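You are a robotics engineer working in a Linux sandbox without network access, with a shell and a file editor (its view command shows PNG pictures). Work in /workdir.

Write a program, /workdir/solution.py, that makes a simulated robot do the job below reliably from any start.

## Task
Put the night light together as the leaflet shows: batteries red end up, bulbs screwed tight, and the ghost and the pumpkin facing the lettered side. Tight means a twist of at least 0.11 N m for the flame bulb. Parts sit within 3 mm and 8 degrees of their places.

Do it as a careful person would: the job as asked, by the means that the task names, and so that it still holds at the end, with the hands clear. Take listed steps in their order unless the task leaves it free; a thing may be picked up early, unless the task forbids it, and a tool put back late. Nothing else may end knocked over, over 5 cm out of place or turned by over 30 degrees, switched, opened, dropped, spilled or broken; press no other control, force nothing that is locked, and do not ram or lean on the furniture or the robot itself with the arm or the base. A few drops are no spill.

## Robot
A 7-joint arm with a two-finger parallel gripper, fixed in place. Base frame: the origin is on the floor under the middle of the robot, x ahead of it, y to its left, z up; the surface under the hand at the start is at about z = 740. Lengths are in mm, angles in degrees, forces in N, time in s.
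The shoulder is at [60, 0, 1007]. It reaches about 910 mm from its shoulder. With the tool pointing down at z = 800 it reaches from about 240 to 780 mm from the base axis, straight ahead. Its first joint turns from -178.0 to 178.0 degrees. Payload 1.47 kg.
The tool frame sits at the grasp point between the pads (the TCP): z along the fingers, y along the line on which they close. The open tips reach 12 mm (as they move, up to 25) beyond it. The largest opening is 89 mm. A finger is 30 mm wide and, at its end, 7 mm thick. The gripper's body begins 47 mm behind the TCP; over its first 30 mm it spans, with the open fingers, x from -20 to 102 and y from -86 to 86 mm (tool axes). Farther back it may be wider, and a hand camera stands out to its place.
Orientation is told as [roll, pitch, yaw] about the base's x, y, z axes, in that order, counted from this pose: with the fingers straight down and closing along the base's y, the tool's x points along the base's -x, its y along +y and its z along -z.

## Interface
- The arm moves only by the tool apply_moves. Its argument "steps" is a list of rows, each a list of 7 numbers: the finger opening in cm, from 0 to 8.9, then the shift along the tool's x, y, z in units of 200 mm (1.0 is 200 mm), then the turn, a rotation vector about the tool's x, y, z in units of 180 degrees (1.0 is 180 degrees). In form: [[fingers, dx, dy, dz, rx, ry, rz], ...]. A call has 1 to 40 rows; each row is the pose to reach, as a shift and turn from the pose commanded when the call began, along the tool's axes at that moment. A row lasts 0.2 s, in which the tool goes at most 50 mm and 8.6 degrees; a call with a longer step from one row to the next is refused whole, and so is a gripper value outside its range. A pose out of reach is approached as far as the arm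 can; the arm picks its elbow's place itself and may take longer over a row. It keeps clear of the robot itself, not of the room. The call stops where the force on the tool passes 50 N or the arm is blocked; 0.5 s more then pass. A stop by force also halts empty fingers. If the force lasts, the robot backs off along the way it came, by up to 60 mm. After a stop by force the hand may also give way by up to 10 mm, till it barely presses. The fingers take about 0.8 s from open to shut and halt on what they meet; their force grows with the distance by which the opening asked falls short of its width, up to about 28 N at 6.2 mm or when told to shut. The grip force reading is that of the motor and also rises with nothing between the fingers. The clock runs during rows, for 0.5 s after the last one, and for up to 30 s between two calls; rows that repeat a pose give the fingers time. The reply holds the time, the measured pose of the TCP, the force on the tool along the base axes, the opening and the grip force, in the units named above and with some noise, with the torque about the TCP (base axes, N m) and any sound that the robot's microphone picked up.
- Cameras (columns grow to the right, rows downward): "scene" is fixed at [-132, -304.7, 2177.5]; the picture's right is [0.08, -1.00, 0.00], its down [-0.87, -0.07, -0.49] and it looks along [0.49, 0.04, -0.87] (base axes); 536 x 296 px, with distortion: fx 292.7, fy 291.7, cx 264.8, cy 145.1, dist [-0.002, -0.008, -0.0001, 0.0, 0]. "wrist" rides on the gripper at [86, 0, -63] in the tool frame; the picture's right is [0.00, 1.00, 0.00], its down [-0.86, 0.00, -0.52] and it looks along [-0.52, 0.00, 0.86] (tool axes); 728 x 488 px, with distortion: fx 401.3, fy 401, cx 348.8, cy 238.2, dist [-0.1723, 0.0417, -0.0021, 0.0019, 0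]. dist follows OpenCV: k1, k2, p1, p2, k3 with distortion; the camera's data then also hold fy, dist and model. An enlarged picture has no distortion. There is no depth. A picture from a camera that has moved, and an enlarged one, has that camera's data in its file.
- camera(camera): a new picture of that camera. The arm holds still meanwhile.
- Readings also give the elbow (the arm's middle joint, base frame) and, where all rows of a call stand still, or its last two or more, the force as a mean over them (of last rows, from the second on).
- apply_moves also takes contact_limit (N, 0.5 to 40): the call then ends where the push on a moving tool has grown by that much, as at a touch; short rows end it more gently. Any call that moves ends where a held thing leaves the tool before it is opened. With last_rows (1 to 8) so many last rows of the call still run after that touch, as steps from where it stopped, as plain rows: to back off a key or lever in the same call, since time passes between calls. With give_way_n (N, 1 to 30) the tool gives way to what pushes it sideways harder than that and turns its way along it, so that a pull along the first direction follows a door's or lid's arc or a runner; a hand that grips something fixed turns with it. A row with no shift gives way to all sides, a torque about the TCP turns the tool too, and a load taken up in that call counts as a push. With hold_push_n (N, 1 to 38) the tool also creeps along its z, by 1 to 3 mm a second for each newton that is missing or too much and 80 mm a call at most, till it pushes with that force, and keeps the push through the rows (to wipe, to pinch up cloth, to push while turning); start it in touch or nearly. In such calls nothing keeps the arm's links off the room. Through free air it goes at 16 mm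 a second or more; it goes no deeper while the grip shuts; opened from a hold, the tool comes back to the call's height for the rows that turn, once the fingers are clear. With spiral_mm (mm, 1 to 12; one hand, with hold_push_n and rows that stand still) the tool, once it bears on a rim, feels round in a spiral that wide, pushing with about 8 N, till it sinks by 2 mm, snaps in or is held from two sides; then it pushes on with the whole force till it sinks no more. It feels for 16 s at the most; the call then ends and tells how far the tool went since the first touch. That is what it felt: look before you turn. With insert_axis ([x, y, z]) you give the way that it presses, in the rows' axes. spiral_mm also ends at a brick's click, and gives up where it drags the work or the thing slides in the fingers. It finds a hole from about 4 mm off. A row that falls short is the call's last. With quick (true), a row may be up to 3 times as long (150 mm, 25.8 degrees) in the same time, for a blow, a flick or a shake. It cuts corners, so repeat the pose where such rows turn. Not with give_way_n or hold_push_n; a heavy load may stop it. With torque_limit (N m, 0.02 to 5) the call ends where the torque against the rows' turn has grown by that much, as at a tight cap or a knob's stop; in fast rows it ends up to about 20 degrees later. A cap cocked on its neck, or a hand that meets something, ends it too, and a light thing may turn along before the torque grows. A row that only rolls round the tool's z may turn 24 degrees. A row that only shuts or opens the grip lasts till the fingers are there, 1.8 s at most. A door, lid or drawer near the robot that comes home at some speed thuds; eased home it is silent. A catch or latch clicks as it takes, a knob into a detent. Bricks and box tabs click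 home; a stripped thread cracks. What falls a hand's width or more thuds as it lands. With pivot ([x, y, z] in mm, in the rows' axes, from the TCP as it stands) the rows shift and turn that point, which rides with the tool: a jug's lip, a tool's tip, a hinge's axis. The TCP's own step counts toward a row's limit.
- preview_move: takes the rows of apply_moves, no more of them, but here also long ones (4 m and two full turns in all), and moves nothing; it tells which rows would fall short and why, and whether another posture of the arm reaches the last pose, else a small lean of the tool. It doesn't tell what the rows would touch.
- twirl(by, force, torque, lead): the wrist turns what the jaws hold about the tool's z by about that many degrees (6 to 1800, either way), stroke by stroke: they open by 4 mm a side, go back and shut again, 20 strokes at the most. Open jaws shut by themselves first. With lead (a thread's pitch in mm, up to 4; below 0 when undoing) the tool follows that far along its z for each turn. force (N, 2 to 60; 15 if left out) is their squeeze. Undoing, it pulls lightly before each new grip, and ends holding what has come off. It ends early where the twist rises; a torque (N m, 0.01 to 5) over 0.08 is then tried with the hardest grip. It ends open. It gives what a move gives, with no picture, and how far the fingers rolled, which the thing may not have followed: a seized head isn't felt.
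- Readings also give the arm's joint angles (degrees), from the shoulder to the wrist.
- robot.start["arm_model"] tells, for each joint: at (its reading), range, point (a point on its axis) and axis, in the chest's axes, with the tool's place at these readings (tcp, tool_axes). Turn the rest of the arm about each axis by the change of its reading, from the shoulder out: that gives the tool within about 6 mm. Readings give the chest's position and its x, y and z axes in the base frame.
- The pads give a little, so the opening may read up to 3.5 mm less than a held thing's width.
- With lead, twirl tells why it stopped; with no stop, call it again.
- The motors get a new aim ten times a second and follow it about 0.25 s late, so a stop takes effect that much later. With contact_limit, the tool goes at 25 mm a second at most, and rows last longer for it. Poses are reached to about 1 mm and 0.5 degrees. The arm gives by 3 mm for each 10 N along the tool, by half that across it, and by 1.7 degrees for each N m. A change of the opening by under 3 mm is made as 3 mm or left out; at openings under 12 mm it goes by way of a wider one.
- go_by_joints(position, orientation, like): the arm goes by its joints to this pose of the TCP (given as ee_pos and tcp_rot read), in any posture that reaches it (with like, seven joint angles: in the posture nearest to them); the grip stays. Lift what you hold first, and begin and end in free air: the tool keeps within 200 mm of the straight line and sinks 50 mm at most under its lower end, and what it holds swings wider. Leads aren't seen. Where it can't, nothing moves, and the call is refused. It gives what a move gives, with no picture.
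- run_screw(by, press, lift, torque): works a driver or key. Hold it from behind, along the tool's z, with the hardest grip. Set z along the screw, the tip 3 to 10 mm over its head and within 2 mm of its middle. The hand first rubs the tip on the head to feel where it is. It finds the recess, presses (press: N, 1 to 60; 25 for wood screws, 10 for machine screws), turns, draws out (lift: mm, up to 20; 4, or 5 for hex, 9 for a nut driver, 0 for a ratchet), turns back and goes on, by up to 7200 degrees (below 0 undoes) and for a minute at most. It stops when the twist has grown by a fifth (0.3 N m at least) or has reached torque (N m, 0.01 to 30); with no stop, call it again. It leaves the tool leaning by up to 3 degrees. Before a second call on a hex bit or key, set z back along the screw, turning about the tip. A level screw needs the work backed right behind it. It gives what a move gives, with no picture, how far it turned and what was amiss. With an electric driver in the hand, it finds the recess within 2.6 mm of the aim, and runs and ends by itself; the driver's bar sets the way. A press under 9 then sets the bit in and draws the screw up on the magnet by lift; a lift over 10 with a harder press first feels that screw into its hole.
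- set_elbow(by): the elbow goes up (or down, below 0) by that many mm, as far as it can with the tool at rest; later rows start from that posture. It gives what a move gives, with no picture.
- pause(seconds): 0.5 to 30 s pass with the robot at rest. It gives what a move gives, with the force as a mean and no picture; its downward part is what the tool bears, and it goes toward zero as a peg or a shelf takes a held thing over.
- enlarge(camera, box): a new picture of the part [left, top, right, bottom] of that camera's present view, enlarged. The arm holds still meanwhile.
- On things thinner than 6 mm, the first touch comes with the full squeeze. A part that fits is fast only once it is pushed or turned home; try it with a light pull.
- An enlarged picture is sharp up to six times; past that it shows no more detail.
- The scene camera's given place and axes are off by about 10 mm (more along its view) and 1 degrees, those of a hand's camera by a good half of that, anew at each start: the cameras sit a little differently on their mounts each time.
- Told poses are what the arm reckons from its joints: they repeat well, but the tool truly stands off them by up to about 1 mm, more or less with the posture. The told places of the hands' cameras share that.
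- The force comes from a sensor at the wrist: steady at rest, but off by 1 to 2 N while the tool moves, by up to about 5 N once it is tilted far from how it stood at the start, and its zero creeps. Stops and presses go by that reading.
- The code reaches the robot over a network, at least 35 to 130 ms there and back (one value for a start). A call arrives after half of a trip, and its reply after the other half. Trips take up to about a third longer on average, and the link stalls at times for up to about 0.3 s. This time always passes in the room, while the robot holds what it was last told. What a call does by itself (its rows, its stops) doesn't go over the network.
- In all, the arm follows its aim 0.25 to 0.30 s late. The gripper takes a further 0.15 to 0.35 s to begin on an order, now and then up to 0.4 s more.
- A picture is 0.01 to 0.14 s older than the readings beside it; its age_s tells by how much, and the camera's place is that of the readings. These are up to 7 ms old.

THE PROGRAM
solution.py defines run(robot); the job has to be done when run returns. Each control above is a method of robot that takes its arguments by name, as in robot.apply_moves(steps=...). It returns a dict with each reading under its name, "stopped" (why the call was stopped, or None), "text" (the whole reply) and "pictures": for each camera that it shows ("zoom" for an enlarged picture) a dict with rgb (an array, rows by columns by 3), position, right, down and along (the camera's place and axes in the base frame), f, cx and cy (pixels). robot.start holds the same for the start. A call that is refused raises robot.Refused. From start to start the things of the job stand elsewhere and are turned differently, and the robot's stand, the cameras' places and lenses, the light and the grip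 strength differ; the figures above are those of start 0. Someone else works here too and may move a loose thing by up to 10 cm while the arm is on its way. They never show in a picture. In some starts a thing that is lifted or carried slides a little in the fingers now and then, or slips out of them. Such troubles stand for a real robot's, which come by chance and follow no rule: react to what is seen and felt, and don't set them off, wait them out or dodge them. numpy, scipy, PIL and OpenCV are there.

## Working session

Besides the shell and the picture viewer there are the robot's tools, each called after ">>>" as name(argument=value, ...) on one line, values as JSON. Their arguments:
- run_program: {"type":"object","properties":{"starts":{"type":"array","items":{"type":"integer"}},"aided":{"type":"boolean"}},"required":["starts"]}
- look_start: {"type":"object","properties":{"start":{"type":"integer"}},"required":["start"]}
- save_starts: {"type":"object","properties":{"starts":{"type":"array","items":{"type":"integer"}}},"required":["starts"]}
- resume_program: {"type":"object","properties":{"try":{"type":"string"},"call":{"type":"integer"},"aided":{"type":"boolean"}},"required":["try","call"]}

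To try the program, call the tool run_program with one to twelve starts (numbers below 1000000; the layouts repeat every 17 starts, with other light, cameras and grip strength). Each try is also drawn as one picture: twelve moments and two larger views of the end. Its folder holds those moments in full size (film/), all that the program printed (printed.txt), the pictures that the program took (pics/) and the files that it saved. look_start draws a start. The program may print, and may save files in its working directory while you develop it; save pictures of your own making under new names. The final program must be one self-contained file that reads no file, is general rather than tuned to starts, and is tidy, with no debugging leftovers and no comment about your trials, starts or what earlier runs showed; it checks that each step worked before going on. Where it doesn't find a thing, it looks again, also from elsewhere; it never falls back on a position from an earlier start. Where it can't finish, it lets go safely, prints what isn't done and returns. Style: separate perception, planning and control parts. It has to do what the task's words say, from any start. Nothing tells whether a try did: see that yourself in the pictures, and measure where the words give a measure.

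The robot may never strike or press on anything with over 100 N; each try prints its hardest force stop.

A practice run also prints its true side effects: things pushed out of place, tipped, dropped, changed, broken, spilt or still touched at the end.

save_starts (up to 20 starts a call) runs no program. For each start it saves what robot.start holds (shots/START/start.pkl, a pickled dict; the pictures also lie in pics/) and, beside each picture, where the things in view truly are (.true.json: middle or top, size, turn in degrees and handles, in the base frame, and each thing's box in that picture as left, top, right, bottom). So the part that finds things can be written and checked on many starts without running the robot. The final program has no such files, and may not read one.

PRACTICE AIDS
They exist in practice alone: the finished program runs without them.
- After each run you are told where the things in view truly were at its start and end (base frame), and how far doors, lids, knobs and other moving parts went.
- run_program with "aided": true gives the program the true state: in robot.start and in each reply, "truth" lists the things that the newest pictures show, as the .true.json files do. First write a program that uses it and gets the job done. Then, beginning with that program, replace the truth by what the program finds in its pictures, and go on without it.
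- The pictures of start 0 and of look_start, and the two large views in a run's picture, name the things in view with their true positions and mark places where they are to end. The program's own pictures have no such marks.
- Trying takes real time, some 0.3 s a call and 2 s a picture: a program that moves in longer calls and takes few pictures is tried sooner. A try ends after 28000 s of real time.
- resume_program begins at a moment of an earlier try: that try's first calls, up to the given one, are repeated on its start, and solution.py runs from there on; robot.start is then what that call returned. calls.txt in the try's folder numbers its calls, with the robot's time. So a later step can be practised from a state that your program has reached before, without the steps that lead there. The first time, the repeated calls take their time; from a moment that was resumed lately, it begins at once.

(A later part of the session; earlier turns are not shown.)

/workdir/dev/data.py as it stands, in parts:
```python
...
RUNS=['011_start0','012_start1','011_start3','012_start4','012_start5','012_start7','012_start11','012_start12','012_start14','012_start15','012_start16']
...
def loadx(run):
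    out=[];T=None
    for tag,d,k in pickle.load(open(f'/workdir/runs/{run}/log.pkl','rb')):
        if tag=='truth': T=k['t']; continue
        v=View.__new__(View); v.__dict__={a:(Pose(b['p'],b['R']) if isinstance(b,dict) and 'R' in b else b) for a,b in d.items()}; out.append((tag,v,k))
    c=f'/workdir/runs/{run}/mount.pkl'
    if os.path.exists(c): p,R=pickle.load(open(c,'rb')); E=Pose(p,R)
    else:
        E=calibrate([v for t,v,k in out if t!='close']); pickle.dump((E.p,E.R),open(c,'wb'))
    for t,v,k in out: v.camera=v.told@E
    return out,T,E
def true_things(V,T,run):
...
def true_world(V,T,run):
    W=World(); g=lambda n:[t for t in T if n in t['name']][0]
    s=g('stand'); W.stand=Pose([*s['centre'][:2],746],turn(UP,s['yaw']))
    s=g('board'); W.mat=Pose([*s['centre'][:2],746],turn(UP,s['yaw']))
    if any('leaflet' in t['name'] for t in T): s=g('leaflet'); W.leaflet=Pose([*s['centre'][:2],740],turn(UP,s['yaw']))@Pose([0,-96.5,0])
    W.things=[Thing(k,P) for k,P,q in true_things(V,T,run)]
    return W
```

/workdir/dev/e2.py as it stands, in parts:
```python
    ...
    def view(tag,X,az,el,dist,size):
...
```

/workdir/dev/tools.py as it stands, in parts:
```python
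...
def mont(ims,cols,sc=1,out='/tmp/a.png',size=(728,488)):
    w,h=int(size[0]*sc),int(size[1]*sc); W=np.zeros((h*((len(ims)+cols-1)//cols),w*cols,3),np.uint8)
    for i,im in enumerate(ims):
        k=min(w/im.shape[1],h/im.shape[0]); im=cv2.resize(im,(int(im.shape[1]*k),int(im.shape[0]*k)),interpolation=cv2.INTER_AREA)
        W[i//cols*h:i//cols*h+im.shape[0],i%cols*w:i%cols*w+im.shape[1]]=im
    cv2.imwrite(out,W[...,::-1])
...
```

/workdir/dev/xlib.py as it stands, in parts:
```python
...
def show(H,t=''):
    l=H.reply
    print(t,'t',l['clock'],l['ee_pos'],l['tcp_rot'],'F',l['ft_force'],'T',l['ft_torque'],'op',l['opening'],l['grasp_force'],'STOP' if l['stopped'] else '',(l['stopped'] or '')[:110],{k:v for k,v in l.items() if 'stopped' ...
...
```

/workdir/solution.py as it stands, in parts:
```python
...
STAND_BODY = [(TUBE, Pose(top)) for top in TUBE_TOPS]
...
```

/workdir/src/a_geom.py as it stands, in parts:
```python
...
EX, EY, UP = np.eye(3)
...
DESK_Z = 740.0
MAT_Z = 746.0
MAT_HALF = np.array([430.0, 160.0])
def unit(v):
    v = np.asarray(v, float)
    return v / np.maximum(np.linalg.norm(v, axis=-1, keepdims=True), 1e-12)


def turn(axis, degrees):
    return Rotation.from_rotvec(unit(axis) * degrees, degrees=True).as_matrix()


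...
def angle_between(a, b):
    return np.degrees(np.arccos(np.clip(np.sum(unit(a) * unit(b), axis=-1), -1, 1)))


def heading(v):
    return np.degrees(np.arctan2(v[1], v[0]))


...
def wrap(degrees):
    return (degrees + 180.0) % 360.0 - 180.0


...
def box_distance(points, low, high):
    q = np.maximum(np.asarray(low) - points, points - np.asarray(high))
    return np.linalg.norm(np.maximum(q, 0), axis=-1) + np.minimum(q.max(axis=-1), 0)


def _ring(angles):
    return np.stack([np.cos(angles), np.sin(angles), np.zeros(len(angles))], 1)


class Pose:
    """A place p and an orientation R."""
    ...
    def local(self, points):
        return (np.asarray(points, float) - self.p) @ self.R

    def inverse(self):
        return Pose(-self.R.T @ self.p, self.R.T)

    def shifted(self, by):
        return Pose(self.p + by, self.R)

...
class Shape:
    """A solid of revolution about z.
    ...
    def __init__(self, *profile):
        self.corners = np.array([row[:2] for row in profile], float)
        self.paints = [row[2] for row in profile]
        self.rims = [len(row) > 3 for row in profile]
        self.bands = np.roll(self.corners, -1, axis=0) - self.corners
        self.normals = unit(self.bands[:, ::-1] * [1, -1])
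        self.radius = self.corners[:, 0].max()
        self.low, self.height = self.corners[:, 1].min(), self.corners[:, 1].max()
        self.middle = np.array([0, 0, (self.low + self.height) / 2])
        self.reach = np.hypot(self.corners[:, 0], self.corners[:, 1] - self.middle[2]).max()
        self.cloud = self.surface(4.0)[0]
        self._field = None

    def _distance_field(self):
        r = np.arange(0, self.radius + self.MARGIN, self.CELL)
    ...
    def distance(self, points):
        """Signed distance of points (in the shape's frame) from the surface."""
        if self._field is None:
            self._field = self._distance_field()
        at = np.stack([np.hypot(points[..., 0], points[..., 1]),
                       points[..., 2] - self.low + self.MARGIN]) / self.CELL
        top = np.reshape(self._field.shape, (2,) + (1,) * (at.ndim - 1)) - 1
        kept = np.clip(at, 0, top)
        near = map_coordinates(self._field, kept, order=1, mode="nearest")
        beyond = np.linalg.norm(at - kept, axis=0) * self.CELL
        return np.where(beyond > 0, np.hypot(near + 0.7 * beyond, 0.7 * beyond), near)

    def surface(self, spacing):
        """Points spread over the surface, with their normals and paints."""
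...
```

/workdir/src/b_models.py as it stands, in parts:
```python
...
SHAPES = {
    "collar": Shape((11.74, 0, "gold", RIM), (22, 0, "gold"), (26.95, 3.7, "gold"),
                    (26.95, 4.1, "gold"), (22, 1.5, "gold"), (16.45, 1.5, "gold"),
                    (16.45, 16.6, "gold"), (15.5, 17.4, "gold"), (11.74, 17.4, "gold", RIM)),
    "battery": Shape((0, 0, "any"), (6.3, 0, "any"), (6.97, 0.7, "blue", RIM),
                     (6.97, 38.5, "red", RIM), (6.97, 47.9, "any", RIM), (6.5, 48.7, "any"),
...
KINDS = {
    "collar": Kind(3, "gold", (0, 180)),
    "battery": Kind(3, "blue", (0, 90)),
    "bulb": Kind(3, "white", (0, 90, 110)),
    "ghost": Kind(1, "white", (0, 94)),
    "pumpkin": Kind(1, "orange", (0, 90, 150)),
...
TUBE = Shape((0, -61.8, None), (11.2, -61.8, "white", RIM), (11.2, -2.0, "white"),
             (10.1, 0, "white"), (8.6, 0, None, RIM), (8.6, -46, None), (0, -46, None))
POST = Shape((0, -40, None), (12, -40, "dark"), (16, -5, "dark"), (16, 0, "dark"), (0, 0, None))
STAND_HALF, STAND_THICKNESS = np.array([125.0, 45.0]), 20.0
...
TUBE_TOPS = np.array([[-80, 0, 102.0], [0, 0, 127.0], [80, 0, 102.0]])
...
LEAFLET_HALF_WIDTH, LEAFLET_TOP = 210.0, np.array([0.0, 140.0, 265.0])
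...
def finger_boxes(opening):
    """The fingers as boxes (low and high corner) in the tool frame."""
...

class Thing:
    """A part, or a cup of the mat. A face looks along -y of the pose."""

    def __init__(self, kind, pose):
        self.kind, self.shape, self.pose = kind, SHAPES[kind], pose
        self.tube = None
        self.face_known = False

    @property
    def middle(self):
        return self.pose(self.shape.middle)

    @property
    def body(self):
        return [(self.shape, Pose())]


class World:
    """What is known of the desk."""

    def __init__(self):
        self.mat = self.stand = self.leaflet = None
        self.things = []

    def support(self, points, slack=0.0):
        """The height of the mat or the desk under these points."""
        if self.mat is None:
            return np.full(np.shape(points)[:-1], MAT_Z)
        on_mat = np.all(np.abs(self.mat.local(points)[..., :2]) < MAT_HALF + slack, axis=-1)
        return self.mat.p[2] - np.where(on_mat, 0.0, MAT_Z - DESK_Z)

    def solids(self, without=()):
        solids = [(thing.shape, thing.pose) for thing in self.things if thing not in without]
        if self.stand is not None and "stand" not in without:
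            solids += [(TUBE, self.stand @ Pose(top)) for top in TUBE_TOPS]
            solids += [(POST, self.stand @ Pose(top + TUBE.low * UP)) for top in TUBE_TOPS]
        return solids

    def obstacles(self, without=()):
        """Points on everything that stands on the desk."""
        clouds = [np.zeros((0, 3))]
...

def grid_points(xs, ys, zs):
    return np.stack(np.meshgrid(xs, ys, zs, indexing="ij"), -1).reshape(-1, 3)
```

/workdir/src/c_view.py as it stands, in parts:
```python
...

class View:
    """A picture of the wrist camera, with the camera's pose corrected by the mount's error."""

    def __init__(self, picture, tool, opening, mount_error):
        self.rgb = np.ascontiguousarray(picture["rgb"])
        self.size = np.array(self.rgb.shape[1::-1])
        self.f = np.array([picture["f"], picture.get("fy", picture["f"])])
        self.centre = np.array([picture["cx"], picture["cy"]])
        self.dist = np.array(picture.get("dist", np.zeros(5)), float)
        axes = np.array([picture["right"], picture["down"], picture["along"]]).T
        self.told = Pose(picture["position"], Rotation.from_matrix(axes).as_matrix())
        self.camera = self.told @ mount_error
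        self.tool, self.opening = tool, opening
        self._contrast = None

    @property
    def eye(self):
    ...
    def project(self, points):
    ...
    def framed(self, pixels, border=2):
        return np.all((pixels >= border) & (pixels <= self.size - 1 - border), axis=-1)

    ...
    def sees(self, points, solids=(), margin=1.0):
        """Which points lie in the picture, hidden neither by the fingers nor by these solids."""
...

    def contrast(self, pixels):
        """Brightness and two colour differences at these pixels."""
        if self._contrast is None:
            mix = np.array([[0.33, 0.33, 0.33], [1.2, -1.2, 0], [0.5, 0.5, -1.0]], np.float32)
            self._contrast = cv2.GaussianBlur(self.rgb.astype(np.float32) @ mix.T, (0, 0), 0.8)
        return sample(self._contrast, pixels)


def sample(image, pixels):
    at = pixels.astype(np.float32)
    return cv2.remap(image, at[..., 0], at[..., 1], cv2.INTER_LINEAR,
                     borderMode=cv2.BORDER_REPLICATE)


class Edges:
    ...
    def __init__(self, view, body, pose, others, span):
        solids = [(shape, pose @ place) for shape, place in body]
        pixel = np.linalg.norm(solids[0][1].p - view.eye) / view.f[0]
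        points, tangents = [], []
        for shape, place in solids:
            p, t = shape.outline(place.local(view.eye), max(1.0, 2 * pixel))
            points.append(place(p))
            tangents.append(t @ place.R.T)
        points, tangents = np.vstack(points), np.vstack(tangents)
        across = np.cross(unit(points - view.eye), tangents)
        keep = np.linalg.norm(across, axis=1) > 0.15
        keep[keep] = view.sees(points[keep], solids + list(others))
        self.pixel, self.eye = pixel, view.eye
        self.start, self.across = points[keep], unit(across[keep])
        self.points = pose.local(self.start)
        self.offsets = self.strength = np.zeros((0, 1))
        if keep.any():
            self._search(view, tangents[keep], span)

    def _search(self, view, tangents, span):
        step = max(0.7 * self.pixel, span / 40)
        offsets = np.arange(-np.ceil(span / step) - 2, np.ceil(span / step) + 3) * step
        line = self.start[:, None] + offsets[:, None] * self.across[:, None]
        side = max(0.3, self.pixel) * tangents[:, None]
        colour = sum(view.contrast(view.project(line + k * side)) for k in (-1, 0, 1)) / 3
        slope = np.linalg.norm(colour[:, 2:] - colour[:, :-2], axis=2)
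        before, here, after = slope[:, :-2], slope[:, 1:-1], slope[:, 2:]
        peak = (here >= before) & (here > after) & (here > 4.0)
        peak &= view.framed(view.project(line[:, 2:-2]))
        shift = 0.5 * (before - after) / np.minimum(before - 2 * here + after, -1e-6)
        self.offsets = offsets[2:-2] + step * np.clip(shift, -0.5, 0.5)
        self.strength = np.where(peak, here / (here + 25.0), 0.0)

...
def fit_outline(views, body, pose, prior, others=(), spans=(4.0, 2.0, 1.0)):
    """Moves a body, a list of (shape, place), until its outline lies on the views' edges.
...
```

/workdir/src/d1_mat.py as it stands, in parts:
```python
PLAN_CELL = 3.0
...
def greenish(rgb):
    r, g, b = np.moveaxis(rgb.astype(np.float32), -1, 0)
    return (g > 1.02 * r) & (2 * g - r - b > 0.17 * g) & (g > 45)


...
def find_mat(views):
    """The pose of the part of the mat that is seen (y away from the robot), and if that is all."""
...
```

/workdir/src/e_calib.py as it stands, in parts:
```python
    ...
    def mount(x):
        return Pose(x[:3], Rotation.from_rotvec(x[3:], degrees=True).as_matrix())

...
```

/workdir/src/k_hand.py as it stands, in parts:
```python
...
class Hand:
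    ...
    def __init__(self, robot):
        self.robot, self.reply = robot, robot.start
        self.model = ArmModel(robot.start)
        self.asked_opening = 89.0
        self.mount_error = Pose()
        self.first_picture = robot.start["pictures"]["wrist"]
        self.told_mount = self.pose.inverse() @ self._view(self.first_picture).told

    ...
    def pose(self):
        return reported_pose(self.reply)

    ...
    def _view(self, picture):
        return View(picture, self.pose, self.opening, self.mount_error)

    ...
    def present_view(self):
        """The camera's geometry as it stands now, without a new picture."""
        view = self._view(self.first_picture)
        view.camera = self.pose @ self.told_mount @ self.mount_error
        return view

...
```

View /tmp/a.png

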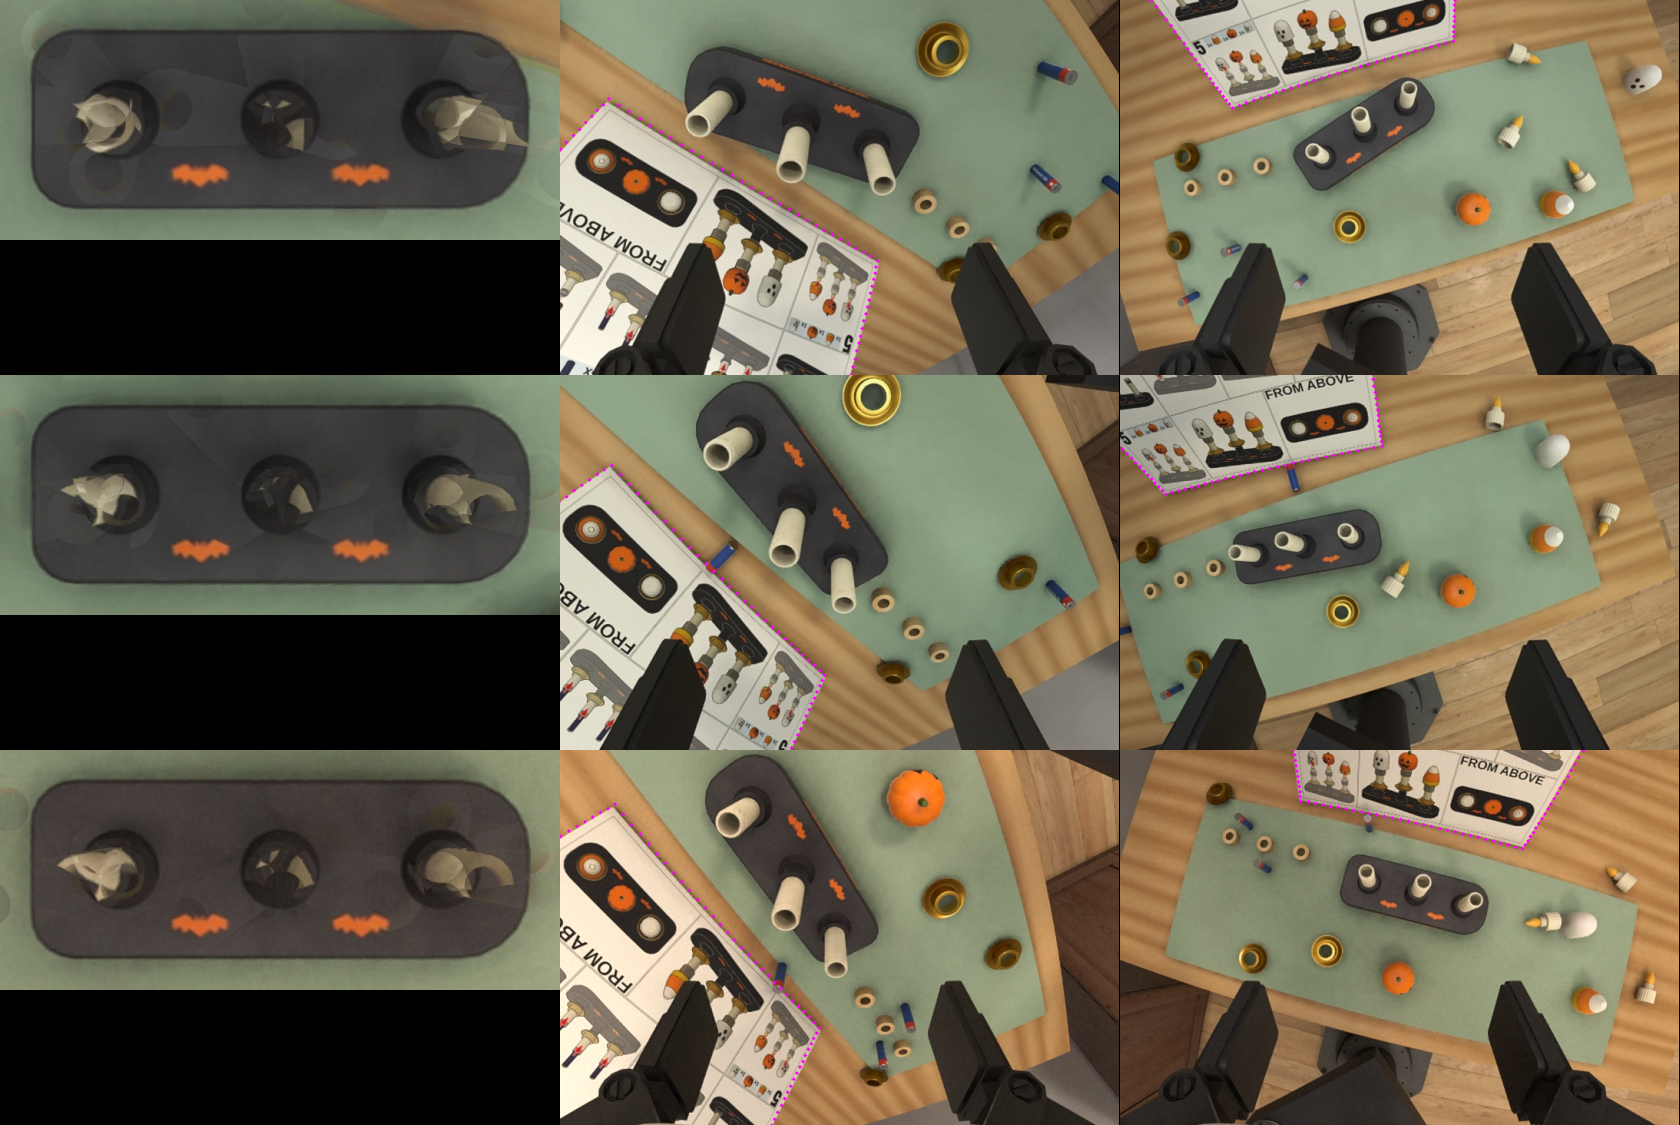

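```bash
cd /workdir; python3 - <<'EOF'
s=open('src/b_models.py').read()
s=s.replace('''POST = Shape((0, -40, None), (12, -40, "dark"), (16, -5, "dark"), (16, 0, "dark"), (0, 0, None))''','''POST = Shape((0, -30, None), (14, -30, "dark"), (19.5, -20, "dark"), (16, 0, "dark"), (0, 0, None))''')
a=s.index('class Thing:'); b=s.index('def grid_points')
s=s[:a]+'''class Thing:
    """A part, or a cup of the mat. A face looks along -y of the pose."""

    def __init__(self, kind, pose):
        self.kind, self.shape, self.pose = kind, SHAPES[kind], pose
        self.tube = None
        self.face_known = False

    @property
    def middle(self):
        return self.pose(self.shape.middle)

    @property
    def tilt(self):
        return angle_between(self.pose.axis, UP)

    @property
    def body(self):
        return [(self.shape, Pose())]


class World:
    """What is known of the desk."""

    def __init__(self):
        self.mat = self.stand = self.leaflet = None
        self.things = []

    def loose(self, kind=None):
        return [thing for thing in self.things
                if thing.tube is None and kind in (None, thing.kind)]

    def missing(self, kind):
        return KINDS[kind].count - sum(thing.kind == kind for thing in self.things)

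    def move_stand(self, pose):
        """Gives the stand a new pose; what sits on it goes along."""
        for thing in self.things:
            if thing.tube is not None:
                thing.pose = pose @ self.stand.inverse() @ thing.pose
        self.stand = pose

    def near_mat(self, points, margin):
        return np.all(np.abs(self.mat.local(points)[..., :2]) < MAT_HALF + margin, axis=-1)

    def support(self, points, slack=0.0):
        """The height of the desk, the mat or the stand's plate under these points."""
        if self.mat is None:
            return np.full(np.shape(points)[:-1], MAT_Z)
        height = np.where(self.near_mat(points, slack), MAT_Z, DESK_Z)
        if self.stand is not None:
            on_plate = plate_distance(self.stand.local(points)) < slack
            height = np.where(on_plate, MAT_Z + STAND_THICKNESS, height)
        return height

    def solids(self, without=()):
        solids = [(thing.shape, thing.pose) for thing in self.things if thing not in without]
        if self.stand is not None:
            solids += [(TUBE, self.stand @ Pose(top)) for top in TUBE_TOPS]
            solids += [(POST, self.stand @ Pose(top + TUBE.low * UP)) for top in TUBE_TOPS]
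        return solids

    def obstacles(self, without=()):
        """Points on everything that stands on the desk."""
        clouds = [np.zeros((0, 3))]
        clouds += [pose(shape.cloud) for shape, pose in self.solids(without)]
        if self.stand is not None:
            clouds.append(self.stand(plate_points(4.0)))
        if self.leaflet is not None:
            clouds.append(self.leaflet(leaflet_points(10.0, margin=5.0)))
        return np.vstack(clouds)


def plate_distance(points):
    """The level distance of points (in the stand's frame) from the rounded plate."""
    return box_distance(points[..., :2], 25 - STAND_HALF, STAND_HALF - 25) - 25


def plate_points(spacing):
    xs, ys = (np.linspace(-half, half, round(2 * half / spacing) + 1) for half in STAND_HALF)
    points = grid_points(xs, ys, [STAND_THICKNESS])
    return points[plate_distance(points) < 0.1]


def leaflet_points(spacing, margin=0.0):
    half, length = LEAFLET_HALF_WIDTH + margin, np.linalg.norm(LEAFLET_TOP) + margin
    sheet = grid_points(np.linspace(-half, half, round(2 * half / spacing) + 1),
                        np.linspace(0, length, round(length / spacing) + 1), [0])
    return sheet[:, :1] * EX + sheet[:, 1:2] * unit(LEAFLET_TOP) - margin * EY
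'''
open('src/b_models.py','w').write(s)

s=open('src/a_geom.py').read()
s=s.replace('''def _ring(angles):''','''def grid_points(xs, ys, zs):
    return np.stack(np.meshgrid(xs, ys, zs, indexing="ij"), -1).reshape(-1, 3)


def _ring(angles):''')
s=s.replace('''        self._field = None

    def _distance_field(self):''','''
    def rest_height(self, tilt):
        """The height of the middle over a surface on which the shape lies at this tilt."""
        down = [np.sin(np.radians(tilt)), -np.cos(np.radians(tilt))]
        return ((self.corners - [0, self.middle[2]]) @ down).max()

    @cached_property
    def _field(self):''')
s=s.replace('''        if self._field is None:
            self._field = self._distance_field()
''','')
open('src/a_geom.py','w').write(s)

s=open('src/c_view.py').read()
s=s.replace('''class View:
    """A picture of the wrist camera, with the camera's pose corrected by the mount's error."""

    def __init__(self, picture, tool, opening, mount_error):
''','''# Mean and spread of log(red / green), log(green / blue) and log(brightness) for each paint,
# with the white balance that gives the mat its own colour.
MAT_COLOUR = np.array([140.0, 155.0, 128.0])
PAINTS = {
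    "mat": ((-0.10, 0.17, 5.0), (0.022, 0.025, 0.35)),
    "wood": ((0.22, 0.37, 4.9), (0.04, 0.06, 0.35)),
    "white": ((0.05, 0.14, 5.25), (0.035, 0.05, 0.3)),
    "gold": ((0.24, 0.9, 4.5), (0.09, 0.22, 0.5)),
    "orange": ((0.58, 0.92, 4.65), (0.07, 0.22, 0.3)),
    "blue": ((-0.2, -0.33, 4.2), (0.12, 0.12, 0.3)),
    "red": ((0.75, 0.13, 4.45), (0.2, 0.13, 0.3)),
    "dark": ((0.03, 0.02, 3.9), (0.05, 0.06, 0.4)),
}
LAYERS = list(PAINTS) + ["any", "print"]


def paint_layers(rgb, balance):
    """For each pixel, how likely it shows each paint; 'print' is all but mat and wood."""
    r, g, b = np.log(cv2.GaussianBlur(rgb * balance.astype(np.float32), (0, 0), 0.7) + 15).T
    colour = [(r - g).T, (g - b).T, ((r + g + b) / 3).T]
    likely = [(1 + sum(((c - m) / s) ** 2 for c, m, s in zip(colour, mean, spread)) / 5) ** -4
              / float(np.prod(spread)) for mean, spread in PAINTS.values()]
    total = sum(likely) + 1.0
    layers = [each / total for each in likely]
    return np.stack(layers + [np.full_like(total, 0.5), 1 - layers[0] - layers[1]])


class Calibration:
    """How the wrist camera truly sits on its mount, and how it renders colours."""

    def __init__(self):
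        self.mount_error = Pose()
        self.balance = np.ones(3)


class View:
    """A picture of the wrist camera."""

    def __init__(self, picture, tool, opening, calibration):
''')
s=s.replace('''        self.camera = self.told @ mount_error
        self.tool, self.opening = tool, opening
        self._contrast = None

''','''        self.tool, self.opening, self.calibration = tool, opening, calibration

    @property
    def camera(self):
        return self.told @ self.calibration.mount_error

''')
a=s.index('    def contrast(self'); b=s.index('def sample(')
s=s[:a]+'''    def silhouette(self, clouds, margin):
        """A mask of the pixels that these convex clouds cover, grown by a margin in mm."""
        mask = np.zeros(self.rgb.shape[:2], np.uint8)
        for cloud in clouds:
            q = self.camera.local(cloud)
            shown = (q[:, 2] > 5) & (np.abs(q[:, :2]).max(axis=1) < 1.6 * q[:, 2])
            if shown.sum() > 2:
                hull = cv2.convexHull(self.project(cloud[shown]).round().astype(np.int32))
                cv2.fillConvexPoly(mask, hull, 1)
                width = 2 * margin * self.f[0] / np.median(q[shown, 2])
                cv2.polylines(mask, [hull], True, 1, int(np.clip(width, 1, 200)))
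        return mask > 0

    @cached_property
    def finger_mask(self):
        corners = grid_points(*[np.linspace(0, 1, 4)] * 3)
        return self.silhouette([self.tool(low + corners * np.subtract(high, low))
                                for low, high in finger_boxes(self.opening)], 1.0)

    @cached_property
    def contrast(self):
        """Brightness and two colour differences."""
        mix = np.array([[0.33, 0.33, 0.33], [1.2, -1.2, 0], [0.5, 0.5, -1.0]], np.float32)
        return cv2.GaussianBlur(self.rgb.astype(np.float32) @ mix.T, (0, 0), 0.8)

    @cached_property
    def paints(self):
        return paint_layers(self.rgb, self.calibration.balance)

    def paint(self, *names):
        return sum(self.paints[LAYERS.index(name)] for name in names)


'''+s[b:]
s=s.replace('''            self._search(view, tangents[keep], span)

    def _search(self, view, tangents, span):''','''            paints = {paint for shape, _ in body for paint in shape.paints if paint in PAINTS}
            self._search(view, tangents[keep], span, view.paint(*paints))

    def _search(self, view, tangents, span, own_paint):''')
s=s.replace('''sum(view.contrast(view.project(line + k * side)) for k in (-1, 0, 1)) / 3''','''sum(sample(view.contrast, view.project(line + k * side)) for k in (-1, 0, 1)) / 3''')
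s=s.replace('''        self.strength = np.where(peak, here / (here + 25.0), 0.0)''','''        aside = 2.5 * step * self.across[:, None]
        own = np.maximum(*(sample(own_paint, view.project(line[:, 2:-2] + k * aside))
                           for k in (-1, 1)))
        self.strength = np.where(peak, here / (here + 25.0) * np.minimum(0.15 + 1.2 * own, 1), 0.0)''')
open('src/c_view.py','w').write(s)

s=open('src/k_hand.py').read()
s=s.replace('self.mount_error = Pose()','self.calibration = Calibration()').replace('self.opening, self.mount_error)','self.opening, self.calibration)')
s=s.replace('view.camera = self.pose @ self.told_mount @ self.mount_error','view.told = self.pose @ self.told_mount')
open('src/k_hand.py','w').write(s)

s=open('dev/data.py').read()
s=s.replace('''    c=f'/workdir/runs/{run}/mount.pkl\'''','''    C=Calibration()
    for t,v,k in out: v.calibration=C; v.__dict__.pop('camera',0)
    c=f'/workdir/runs/{run}/mount.pkl\'''').replace('''    for t,v,k in out: v.camera=v.told@E
''','''    C.mount_error=E; C.balance=white_balance([v for t,v,k in out if t in('survey','find')])
''')
open('dev/data.py','w').write(s)
EOF
cat >> src/d1_mat.py <<'EOF'
def white_balance(views):
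    """The gains that give the mat its own colour."""
    colour = np.median(np.vstack([v.rgb[greenish(cv2.blur(v.rgb, (5, 5)))] for v in views]), axis=0)
    return MAT_COLOUR / MAT_COLOUR[1] * colour[1] / colour


EOF
cat > /tmp/t.py <<'EOF'
exec(open('/workdir/dev/data.py').read())
import time
ims=[]
cols=np.array([(0,110,0),(150,100,50),(255,255,255),(255,255,0),(255,110,0),(0,80,255),(255,0,0),(70,70,70)],float)
for r,i in [('012_start7',2),('012_start14',4),('012_start16',3),('012_start4',13),('012_start7',16),('012_start15',11)]:
    V,T,E=loadx(r); v=V[i][1]; t0=time.time(); P=v.paints; print(time.time()-t0,P.dtype,v.calibration.balance)
    im=np.einsum('khw,kc->hwc',P[:8],cols).astype(np.uint8); im[v.finger_mask,2]=160
    ims+=[v.rgb,im]
mont(ims,4,.6)
EOF
python3 /tmp/t.py
```

```text
0.07262921333312988 float32 [0.95 1.   1.06]
0.05958843231201172 float32 [1.04 1.   0.98]
0.04965639114379883 float32 [0.94 1.   1.04]
0.041971683502197266 float32 [0.97 1.   1.02]
0.03740048408508301 float32 [0.95 1.   1.06]
0.04794907569885254 float32 [0.98 1.   1.04]
```

View /tmp/a.png

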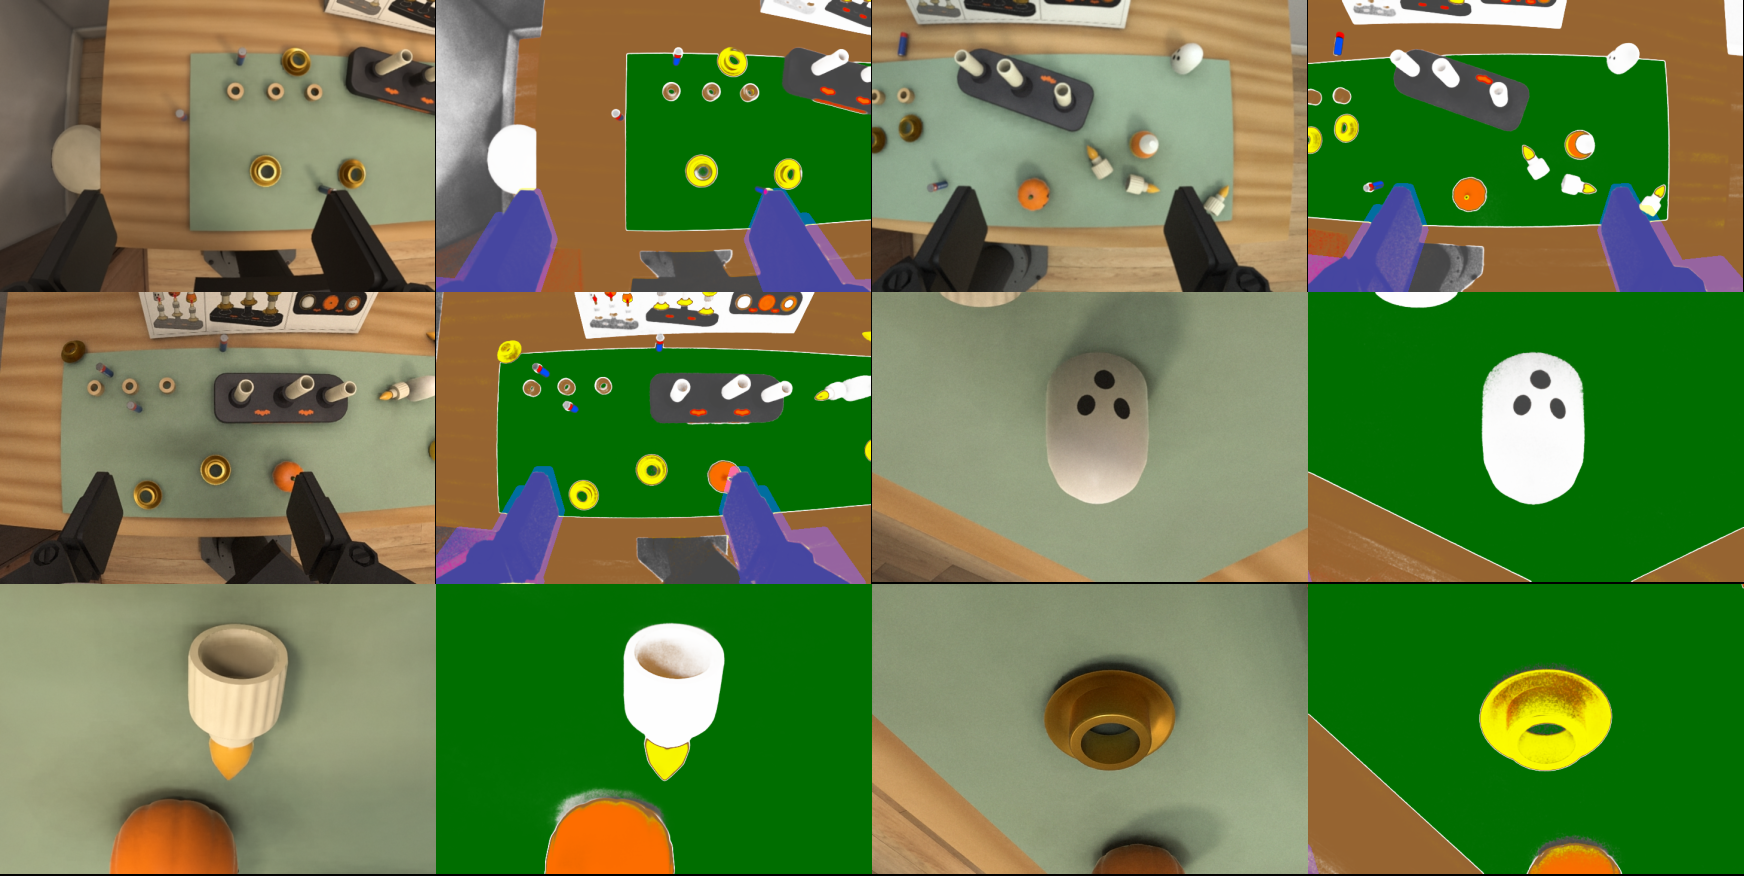

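```bash
cd /workdir; sed -i 's/"gold": ((0.24, 0.9, 4.5), (0.09, 0.22, 0.5))/"gold": ((0.27, 0.92, 4.4), (0.10, 0.23, 0.55))/' src/c_view.py
cat > src/d2_find.py <<'EOF'
class Skin:
    """Points on a painted surface, each of which stands for the same area."""

    def __init__(self, points, normals, paints, spacing):
        self.points, self.normals = np.float32(points), np.float32(normals)
        self.layers = np.array([LAYERS.index(paint) for paint in paints])
        self.painted = self.layers != LAYERS.index("any")
        self.cell = spacing ** 2


def part_skin(shape):
    spacing = np.clip(shape.radius / 3, 3.5, 7.5)
    return Skin(*shape.surface(spacing), spacing)


def stand_skin():
    plate = plate_points(12.0)
    plate = plate[np.linalg.norm(plate[:, None, :2] - TUBE_TOPS[:, :2], axis=2).min(axis=1) > 18]
    tube, normals, paints = TUBE.surface(12.0)
    return Skin(np.vstack([plate] + [tube + top for top in TUBE_TOPS]),
                np.vstack([np.tile(UP, (len(plate), 1))] + [normals] * 3),
                ["dark"] * len(plate) + list(paints) * 3, 12.0)


def leaflet_skin():
    """The lower border of the sheet, and the desk before it."""
    xs = np.arange(-200.0, 201, 10)
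    sheet = np.vstack([xs[:, None] * EX + up * unit(LEAFLET_TOP) for up in (4, 14, 24, 34)]
                      + [x * EX + np.arange(44, 150, 10)[:, None] * unit(LEAFLET_TOP)
                         for x in (-206, -196, 196, 206)])
    desk = grid_points(xs, [-4, -14], [0])
    normals = [unit(np.cross(EX, LEAFLET_TOP))] * len(sheet) + [UP] * len(desk)
    return Skin(np.vstack([sheet, desk]), normals, ["print"] * len(sheet) + ["wood"] * len(desk), 10)


SKINS = {kind: part_skin(shape) for kind, shape in SHAPES.items()}


class Match(NamedTuple):
    pose: Pose
    score: float  # the area in the right paint less that in a wrong one, over all views
    area: float

    @property
    def share(self):
        return self.score / max(self.area, 1.0)


class Evidence:
    """The paints in some views, leaving out the pixels that known things cover."""

    def __init__(self, views, clouds=()):
        self.views = list(views)
        self.free = [~view.finger_mask for view in self.views]
        self.cover(clouds)

    def cover(self, clouds):
        self.free = [free & ~view.silhouette(clouds, 1.0)
                     for view, free in zip(self.views, self.free)]

    def best(self, skin, places, frames):
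        """The best match of a skin among all pairs of these places and orientations."""
        score, area = np.zeros((2, len(frames), len(places)))
        for view, free in zip(self.views, self.free):
            middle = places.mean(axis=0)
            reach = np.linalg.norm(skin.points, axis=1).max() + np.ptp(places, axis=0).max()
            x, y, z = view.camera.local(middle)
            if z < 0 or not view.framed(view.project(middle), -reach * view.f[0] / max(z, 1)):
                continue
            for i, R in enumerate(frames):
                offsets, normals = skin.points @ R.T, skin.normals @ R.T
                facing = np.sum(normals * unit(view.eye - middle - offsets), axis=1)
                front = (facing > 0.1) & skin.painted
                pixels = view.project(places[:, None] + offsets[front])
                u, v = np.moveaxis(np.clip(pixels + 0.5, 0, view.size - 1).astype(int), -1, 0)
                weight = skin.cell * facing[front] * (free[v, u] & view.framed(pixels))
                score[i] += np.sum(weight * (2 * view.paints[skin.layers[front], v, u] - 1), axis=1)
                area[i] += weight.sum(axis=1)
        i, j = np.unravel_index(score.argmax(), score.shape)
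        return Match(Pose(places[j], frames[i]), score[i, j], area[i, j])

    def match(self, skin, pose):
        return self.best(skin, pose.p[None], pose.R[None])

    def search(self, skin, pose, about, reach, swivel, steps):
        """The best match within this level distance and this turn about an upright axis."""
        for step, angle in steps:
            span = np.arange(-round(reach / step), round(reach / step) + 1) * step
            count = round(swivel / angle)
            turns = [turn(UP, k * angle) for k in range(-count, count + (swivel < 180))]
            centred = Skin(skin.points - about, skin.normals, np.array(LAYERS)[skin.layers],
                           np.sqrt(skin.cell))
            found = self.best(centred, pose(about) + grid_points(span, span, [0]),
                              np.array(turns) @ pose.R)
            pose = found.pose @ Pose(-about)
            reach, swivel = step, min(swivel, angle)
        return found._replace(pose=pose)

    def spots(self, paint, world, z, radius, least):
        """Places on and about the mat where the views agree on a patch of this paint."""
        half = MAT_HALF + 130
        xs, ys = (np.arange(-h, h, PLAN_CELL) for h in half)
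        points = world.mat(grid_points(xs, ys, [z - MAT_Z])).reshape(len(xs), len(ys), 3)
        seen, marked = np.zeros((2, len(xs), len(ys)), np.float32)
        for view, free in zip(self.views, self.free):
            pixels = view.project(points)
            visible = view.framed(pixels) * sample(np.float32(free), pixels)
            seen += visible
            marked += visible * sample(view.paint(paint), pixels)
        if paint == "wood":
            marked *= world.near_mat(points, -15)
        seen, marked = (cv2.GaussianBlur(m, (0, 0), radius / PLAN_CELL) for m in (seen, marked))
        votes = marked / (seen + 0.2)
        window = np.ones((2 * round(1.5 * radius / PLAN_CELL) + 5,) * 2)
        peaks = (votes >= cv2.dilate(votes, window)) & (votes > least)
        return points[peaks][np.argsort(-votes[peaks])][:10]


def fixtures(world):
    """Convex clouds for the stand's posts and tubes, and for the leaflet."""
    clouds = [pose(shape.cloud) for shape, pose in world.solids(without=world.things)]
    if world.leaflet is not None:
        clouds.append(world.leaflet(leaflet_points(20.0, margin=3.0)))
    return clouds


def clouds_of(things):
    return [thing.pose(thing.shape.cloud) for thing in things]


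def find_leaflet(views, world):
    skin, evidence = leaflet_skin(), Evidence(views)
    start = Pose([*world.mat([0, MAT_HALF[1] + 60, 0])[:2], DESK_Z], world.mat.R)
    found = max((evidence.search(skin, start.shifted(u * start.R[:, 0]), np.zeros(3), 70, 15,
                                 ((14, 5), (4, 1.5), (1.5, 0.5))) for u in (-130, 0, 130)),
                key=lambda match: match.score)
    return found.pose if found.share > 0.4 else None


def stand_body(world):
    """The tubes and what sits on them, in the stand's frame."""
    return STAND_BODY + [(thing.shape, world.stand.inverse() @ thing.pose)
                         for thing in world.things if thing.tube is not None]


def find_stand(views, world):
    """The pose of the stand, or None. The bats tell the lettered side when it is first seen."""
    skin, evidence = stand_skin(), Evidence(views)
    if world.stand is None:
        spots = evidence.spots("dark", world, MAT_Z + STAND_THICKNESS, 35.0, 0.3)
        starts = [(Pose([*spot[:2], MAT_Z]), 75, 90) for spot in spots if world.near_mat(spot, 0)]
    else:
        starts = [(world.stand, 120, 50)]
    found = [evidence.search(skin, pose, np.zeros(3), reach, swivel, ((15, 10), (5, 3), (2, 1)))
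             for pose, reach, swivel in starts]
    if not found:
        return None
    pose = max(found, key=lambda match: match.score).pose
    if world.stand is None:
        wings = (BATS[:, None] + grid_points(np.arange(-12, 13, 3), [-3, 0, 3], [0])).reshape(-1, 3)
        bats = Skin(wings, [UP] * len(wings), ["dark"] * len(wings), 3.0)
        pose = min(pose, pose @ Pose(R=turn(UP, 180)), key=lambda p: evidence.match(bats, p).share)
    pose, share = fit_outline(views, stand_body(world), pose, standing(MAT_Z, 2.0),
                              spans=(6.0, 3.0, 1.5))
    return pose if share > 0.45 else None


def standing(z, spread):
    return lambda pose: np.r_[pose.axis[:2] / 0.001, (pose.p[2] - z) / spread]


def resting(world, shape, pose):
    """A prior for a shape that lies about so, perhaps across the edge of the mat."""
    tilt = angle_between(pose.axis, UP)
    under = world.support(pose(shape.cloud))
    under = np.r_[under, [world.support(pose(shape.cloud), slack).mean() for slack in (-3, 3)]]
    uneven, upright = np.ptp(under) > 0.1, tilt < 25 or tilt > 165
    axis = np.sign(pose.axis[2]) * UP if upright else pose.axis
    z = under.mean() + shape.rest_height(angle_between(axis, UP))
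    lean = 0.15 if uneven else 0.01 if upright else 0.1

    def prior(other):
        leaning = (other.axis - axis)[:2] if upright else (other.axis - axis)[2:]
        return np.r_[leaning / lean, (other(shape.middle)[2] - z) / (3.0 if uneven else 1.5)]
    return prior


def rest_pose(world, shape, spot, tilt, yaw=0.0):
    R = turn(UP, yaw) @ turn(EY, tilt)
    middle = np.array([*spot[:2], world.support(spot) + shape.rest_height(tilt)])
    return Pose(middle - R @ shape.middle, R)


def find_parts(views, world):
    """Adds to the world those of the missing things that these views show."""
    evidence = Evidence(views, fixtures(world) + clouds_of(world.things))
    guesses = []
    for name, kind in KINDS.items():
        if not world.missing(name):
            continue
        shape, slim = SHAPES[name], name == "battery"
        heights = (DESK_Z + 10, MAT_Z + 20) if slim else (MAT_Z + 0.4 * shape.height,)
        for z in heights:
            for spot in evidence.spots(kind.paint, world, z, 0.6 * shape.radius, 0.1 if slim else 0.25):
                for tilt in kind.rests:
                    found = evidence.search(SKINS[name], rest_pose(world, shape, spot, tilt),
                                            shape.middle, 24, 180 * (tilt % 180 > 0),
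                                            ((6, 30), (2, 10)))
                    guesses.append((name, found))
    for name, found in sorted(guesses, key=lambda guess: -guess[1].score):
        thing = Thing(name, found.pose)
        if not world.missing(name) or not shows(evidence.match(SKINS[name], found.pose), thing):
            continue
        others = world.solids()
        thing.pose, share = fit_outline(views, thing.body, thing.pose,
                                        resting(world, thing.shape, thing.pose), others)
        inside = min(shape.distance(pose.local(thing.pose(thing.shape.cloud))).min()
                     for shape, pose in others)
        if share > 0.4 and inside > -5 and shows(evidence.match(SKINS[name], thing.pose), thing):
            world.things.append(thing)
            evidence.cover(clouds_of([thing]))


def full_area(thing):
    """About the area of a thing in one view."""
    return SKINS[thing.kind].painted.sum() * SKINS[thing.kind].cell / 4


def shows(match, thing):
    return match.share > 0.15 and match.area > 0.35 * full_area(thing)


def vanished(views, world):
    """The loose things that these views should show and don't."""
    gone = []
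    for thing in world.loose():
        others = [other for other in world.things if other is not thing]
        match = Evidence(views, fixtures(world) + clouds_of(others)).match(SKINS[thing.kind],
                                                                           thing.pose)
        if thing.kind != "cup" and match.area > 0.5 * full_area(thing) and match.share < -0.1:
            gone.append(thing)
    return gone


EOF
cat > /tmp/t.py <<'EOF'
exec(open('/workdir/dev/data.py').read())
import time
tags=sys.argv[1].split(',')
for r in RUNS:
    V,T,E=loadx(r); TW=true_world(V,T,r); vs=[v for t,v,k in V if t in tags]
    t0=time.time(); W=World(); W.mat,wh=find_mat([v for t,v,k in V if t in('find','survey')]); t1=time.time()
    W.leaflet=find_leaflet(vs,W); t2=time.time(); W.stand=find_stand(vs,W); t3=time.time(); find_parts(vs,W); t4=time.time()
    d=lambda a,b:None if a is None or b is None else np.round(np.r_[b.local(a.p)[:2],wrap(heading(a.R[:,0])-heading(b.R[:,0]))],1)
    print(r,'mat',d(W.mat,TW.mat),'leaf',d(W.leaflet,TW.leaflet),'stand',d(W.stand,TW.stand),np.round(np.diff([t0,t1,t2,t3,t4]),1),'cups',[W.mat.local(t.middle)[:2].round().tolist() for t in W.loose('cup')])
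    o=[]
    for t in TW.things:
        c=W.loose(t.kind)
        if not c: o.append(t.kind+' MISSING'); continue
        b=min(c,key=lambda x:np.linalg.norm(x.middle-t.middle)); e=np.linalg.norm(b.middle-t.middle); a=angle_between(b.pose.axis,t.pose.axis)
        sh=Evidence(vs,fixtures(W)).match(SKINS[b.kind],b.pose).share
        if e>2 or a>4 or sh<.5: o.append('%s %.1f %.0f(%.0f/%.0f) sh%.2f'%(t.kind,e,a,b.tilt,t.tilt,sh))
    print('    ',o)
EOF
python3 /tmp/t.py find,survey,cal
```

```text
011_start0 mat [-0.4  1.8  0. ] leaf None stand [-1.3  0.2 -0.3] [0.8 3.2 2.  8.9] cups [[-279.0, 85.0], [-209.0, 85.0], [-349.0, 86.0]]
     ['battery 312.2 1(0/1) sh0.36', 'collar 0.2 1(0/1) sh0.37', 'battery 147.9 1(0/1) sh0.36', 'battery 0.3 0(0/0) sh0.36']
012_start1 mat [-0.2  0.7  0.1] leaf [3.5 0.7 0.6] stand [ 0.2 -0.1 -0.1] [0.6 3.  1.8 8.1] cups [[-280.0, 85.0], [-210.0, 85.0], [-350.0, 85.0]]
     ['battery 0.3 0(0/0) sh0.39']
011_start3 mat [-0.4  0.2 -0.3] leaf [4.4 1.3 0.7] stand [0.8 0.7 0.2] [0.6 2.8 1.6 8.7] cups [[-209.0, 85.0], [-280.0, 85.0], [-350.0, 85.0]]
     ['battery 0.5 1(0/1) sh0.30', 'battery 0.2 0(0/0) sh0.30', 'battery 0.4 0(0/0) sh0.43']
012_start4 mat [-1.   0.5 -0. ] leaf [-0.6  3.   0.5] stand [-0.7 -1.7 -0.3] [0.6 2.9 1.8 9. ] cups [[-210.0, 87.0], [-280.0, 87.0], [-350.0, 87.0]]
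     ['battery 0.8 0(0/0) sh0.20', 'battery 0.4 0(0/1) sh0.45', 'pumpkin 7.6 86(87/0) sh0.60', 'bulb 2.7 1(89/91) sh0.67', 'bulb 3.8 1(89/89) sh0.89']
012_start5 mat [-2.   0.5 -0. ] leaf None stand [-1.2  0.1  0. ] [0.6 2.8 1.6 7.9] cups [[-209.0, 85.0], [-279.0, 85.0], [-349.0, 85.0]]
     ['battery 0.6 0(0/0) sh0.23', 'bulb 0.5 0(90/90) sh0.50']
012_start7 mat [-3.   0.5 -0. ] leaf [ 1.3 -0.6  0.5] stand [-1.5 -0.1  0. ] [0.6 3.2 1.9 8.9] cups [[-209.0, 85.0], [-278.0, 85.0], [-348.0, 85.0]]
     ['battery 1.5 1(0/1) sh0.40', 'battery 0.4 1(1/0) sh0.40']
012_start11 mat [-2.5 -0.   0. ] leaf [-3.8 -0.3  0. ] stand [-0.7 -0.6 -0.1] [0.6 3.  1.8 8.3] cups [[-208.0, 84.0], [-278.0, 84.0], [-348.0, 84.0]]
     ['battery 0.2 0(0/0) sh0.47', 'battery 0.4 0(1/0) sh0.38', 'bulb 2.3 9(99/90) sh0.72']
012_start12 mat [-0.3 -0.8 -0.4] leaf [-0.2 -1.2 -0.4] stand [-0.   1.4 -0.1] [0.5 2.5 1.5 8. ] cups [[-209.0, 85.0], [-279.0, 85.0], [-350.0, 85.0]]
     ['battery 0.3 0(0/0) sh0.32', 'battery 0.4 0(0/1) sh0.24', 'battery 0.7 0(0/0) sh0.48']
012_start14 mat [-2.7 -0.2  0.4] leaf None stand [ 2.2  0.5 -0.3] [0.6 3.  1.8 9. ] cups [[-279.0, 85.0], [-209.0, 85.0], [-348.0, 86.0]]
     ['battery 0.4 0(0/0) sh0.22', 'battery 349.5 1(0/1) sh0.22']
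012_start15 mat [-1.5 -0.5 -0. ] leaf None stand [-0.9  0.1 -0.1] [0.5 2.8 1.8 8.9] cups [[-279.0, 86.0], [-209.0, 86.0], [-349.0, 86.0]]
     ['battery 0.2 0(0/1) sh0.45', 'bulb 2.0 40(102/110) sh0.78', 'bulb 0.3 4(89/89) sh0.64']
012_start16 mat [-2.1  0.   0. ] leaf [-2.6 -0.3  0.5] stand [-1.2 -0.5  0.1] [0.6 2.9 1.7 8.8] cups [[-210.0, 84.0], [-280.0, 84.0], [-350.0, 84.0]]
     ['battery 0.8 0(0/0) sh0.37', 'battery 0.4 0(0/0) sh0.45', 'bulb 1.1 7(110/112) sh0.84']
```

```bash
cd /workdir; cat > /tmp/u.py <<'EOF'
exec(open('/workdir/dev/data.py').read())
ims=[]
cols=np.array([(0,110,0),(150,100,50),(255,255,255),(255,255,0),(255,110,0),(0,80,255),(255,0,0),(70,70,70)],float)
for r in ['011_start0','012_start14','012_start4']:
    V,T,E=loadx(r); W=true_world(V,T,r)
    for t in W.loose('battery'):
        row=[]
        for tag,v,k in V:
            if tag in('find','survey','cal') and v.sees(t.middle[None])[0]:
                u=v.project(t.middle)
                P=np.einsum('khw,kc->hwc',v.paints[:8],cols).astype(np.uint8)
                row+=[cv2.resize(cv2.getRectSubPix(x,(48,48),tuple(u)),None,fx=3,fy=3) for x in (v.rgb,P)]
        ims+=(row+[np.zeros((144,144,3),np.uint8)]*12)[:12]
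mont(ims,12,1,size=(144,144))
EOF
python3 /tmp/u.py
```

```text
(no output)
```

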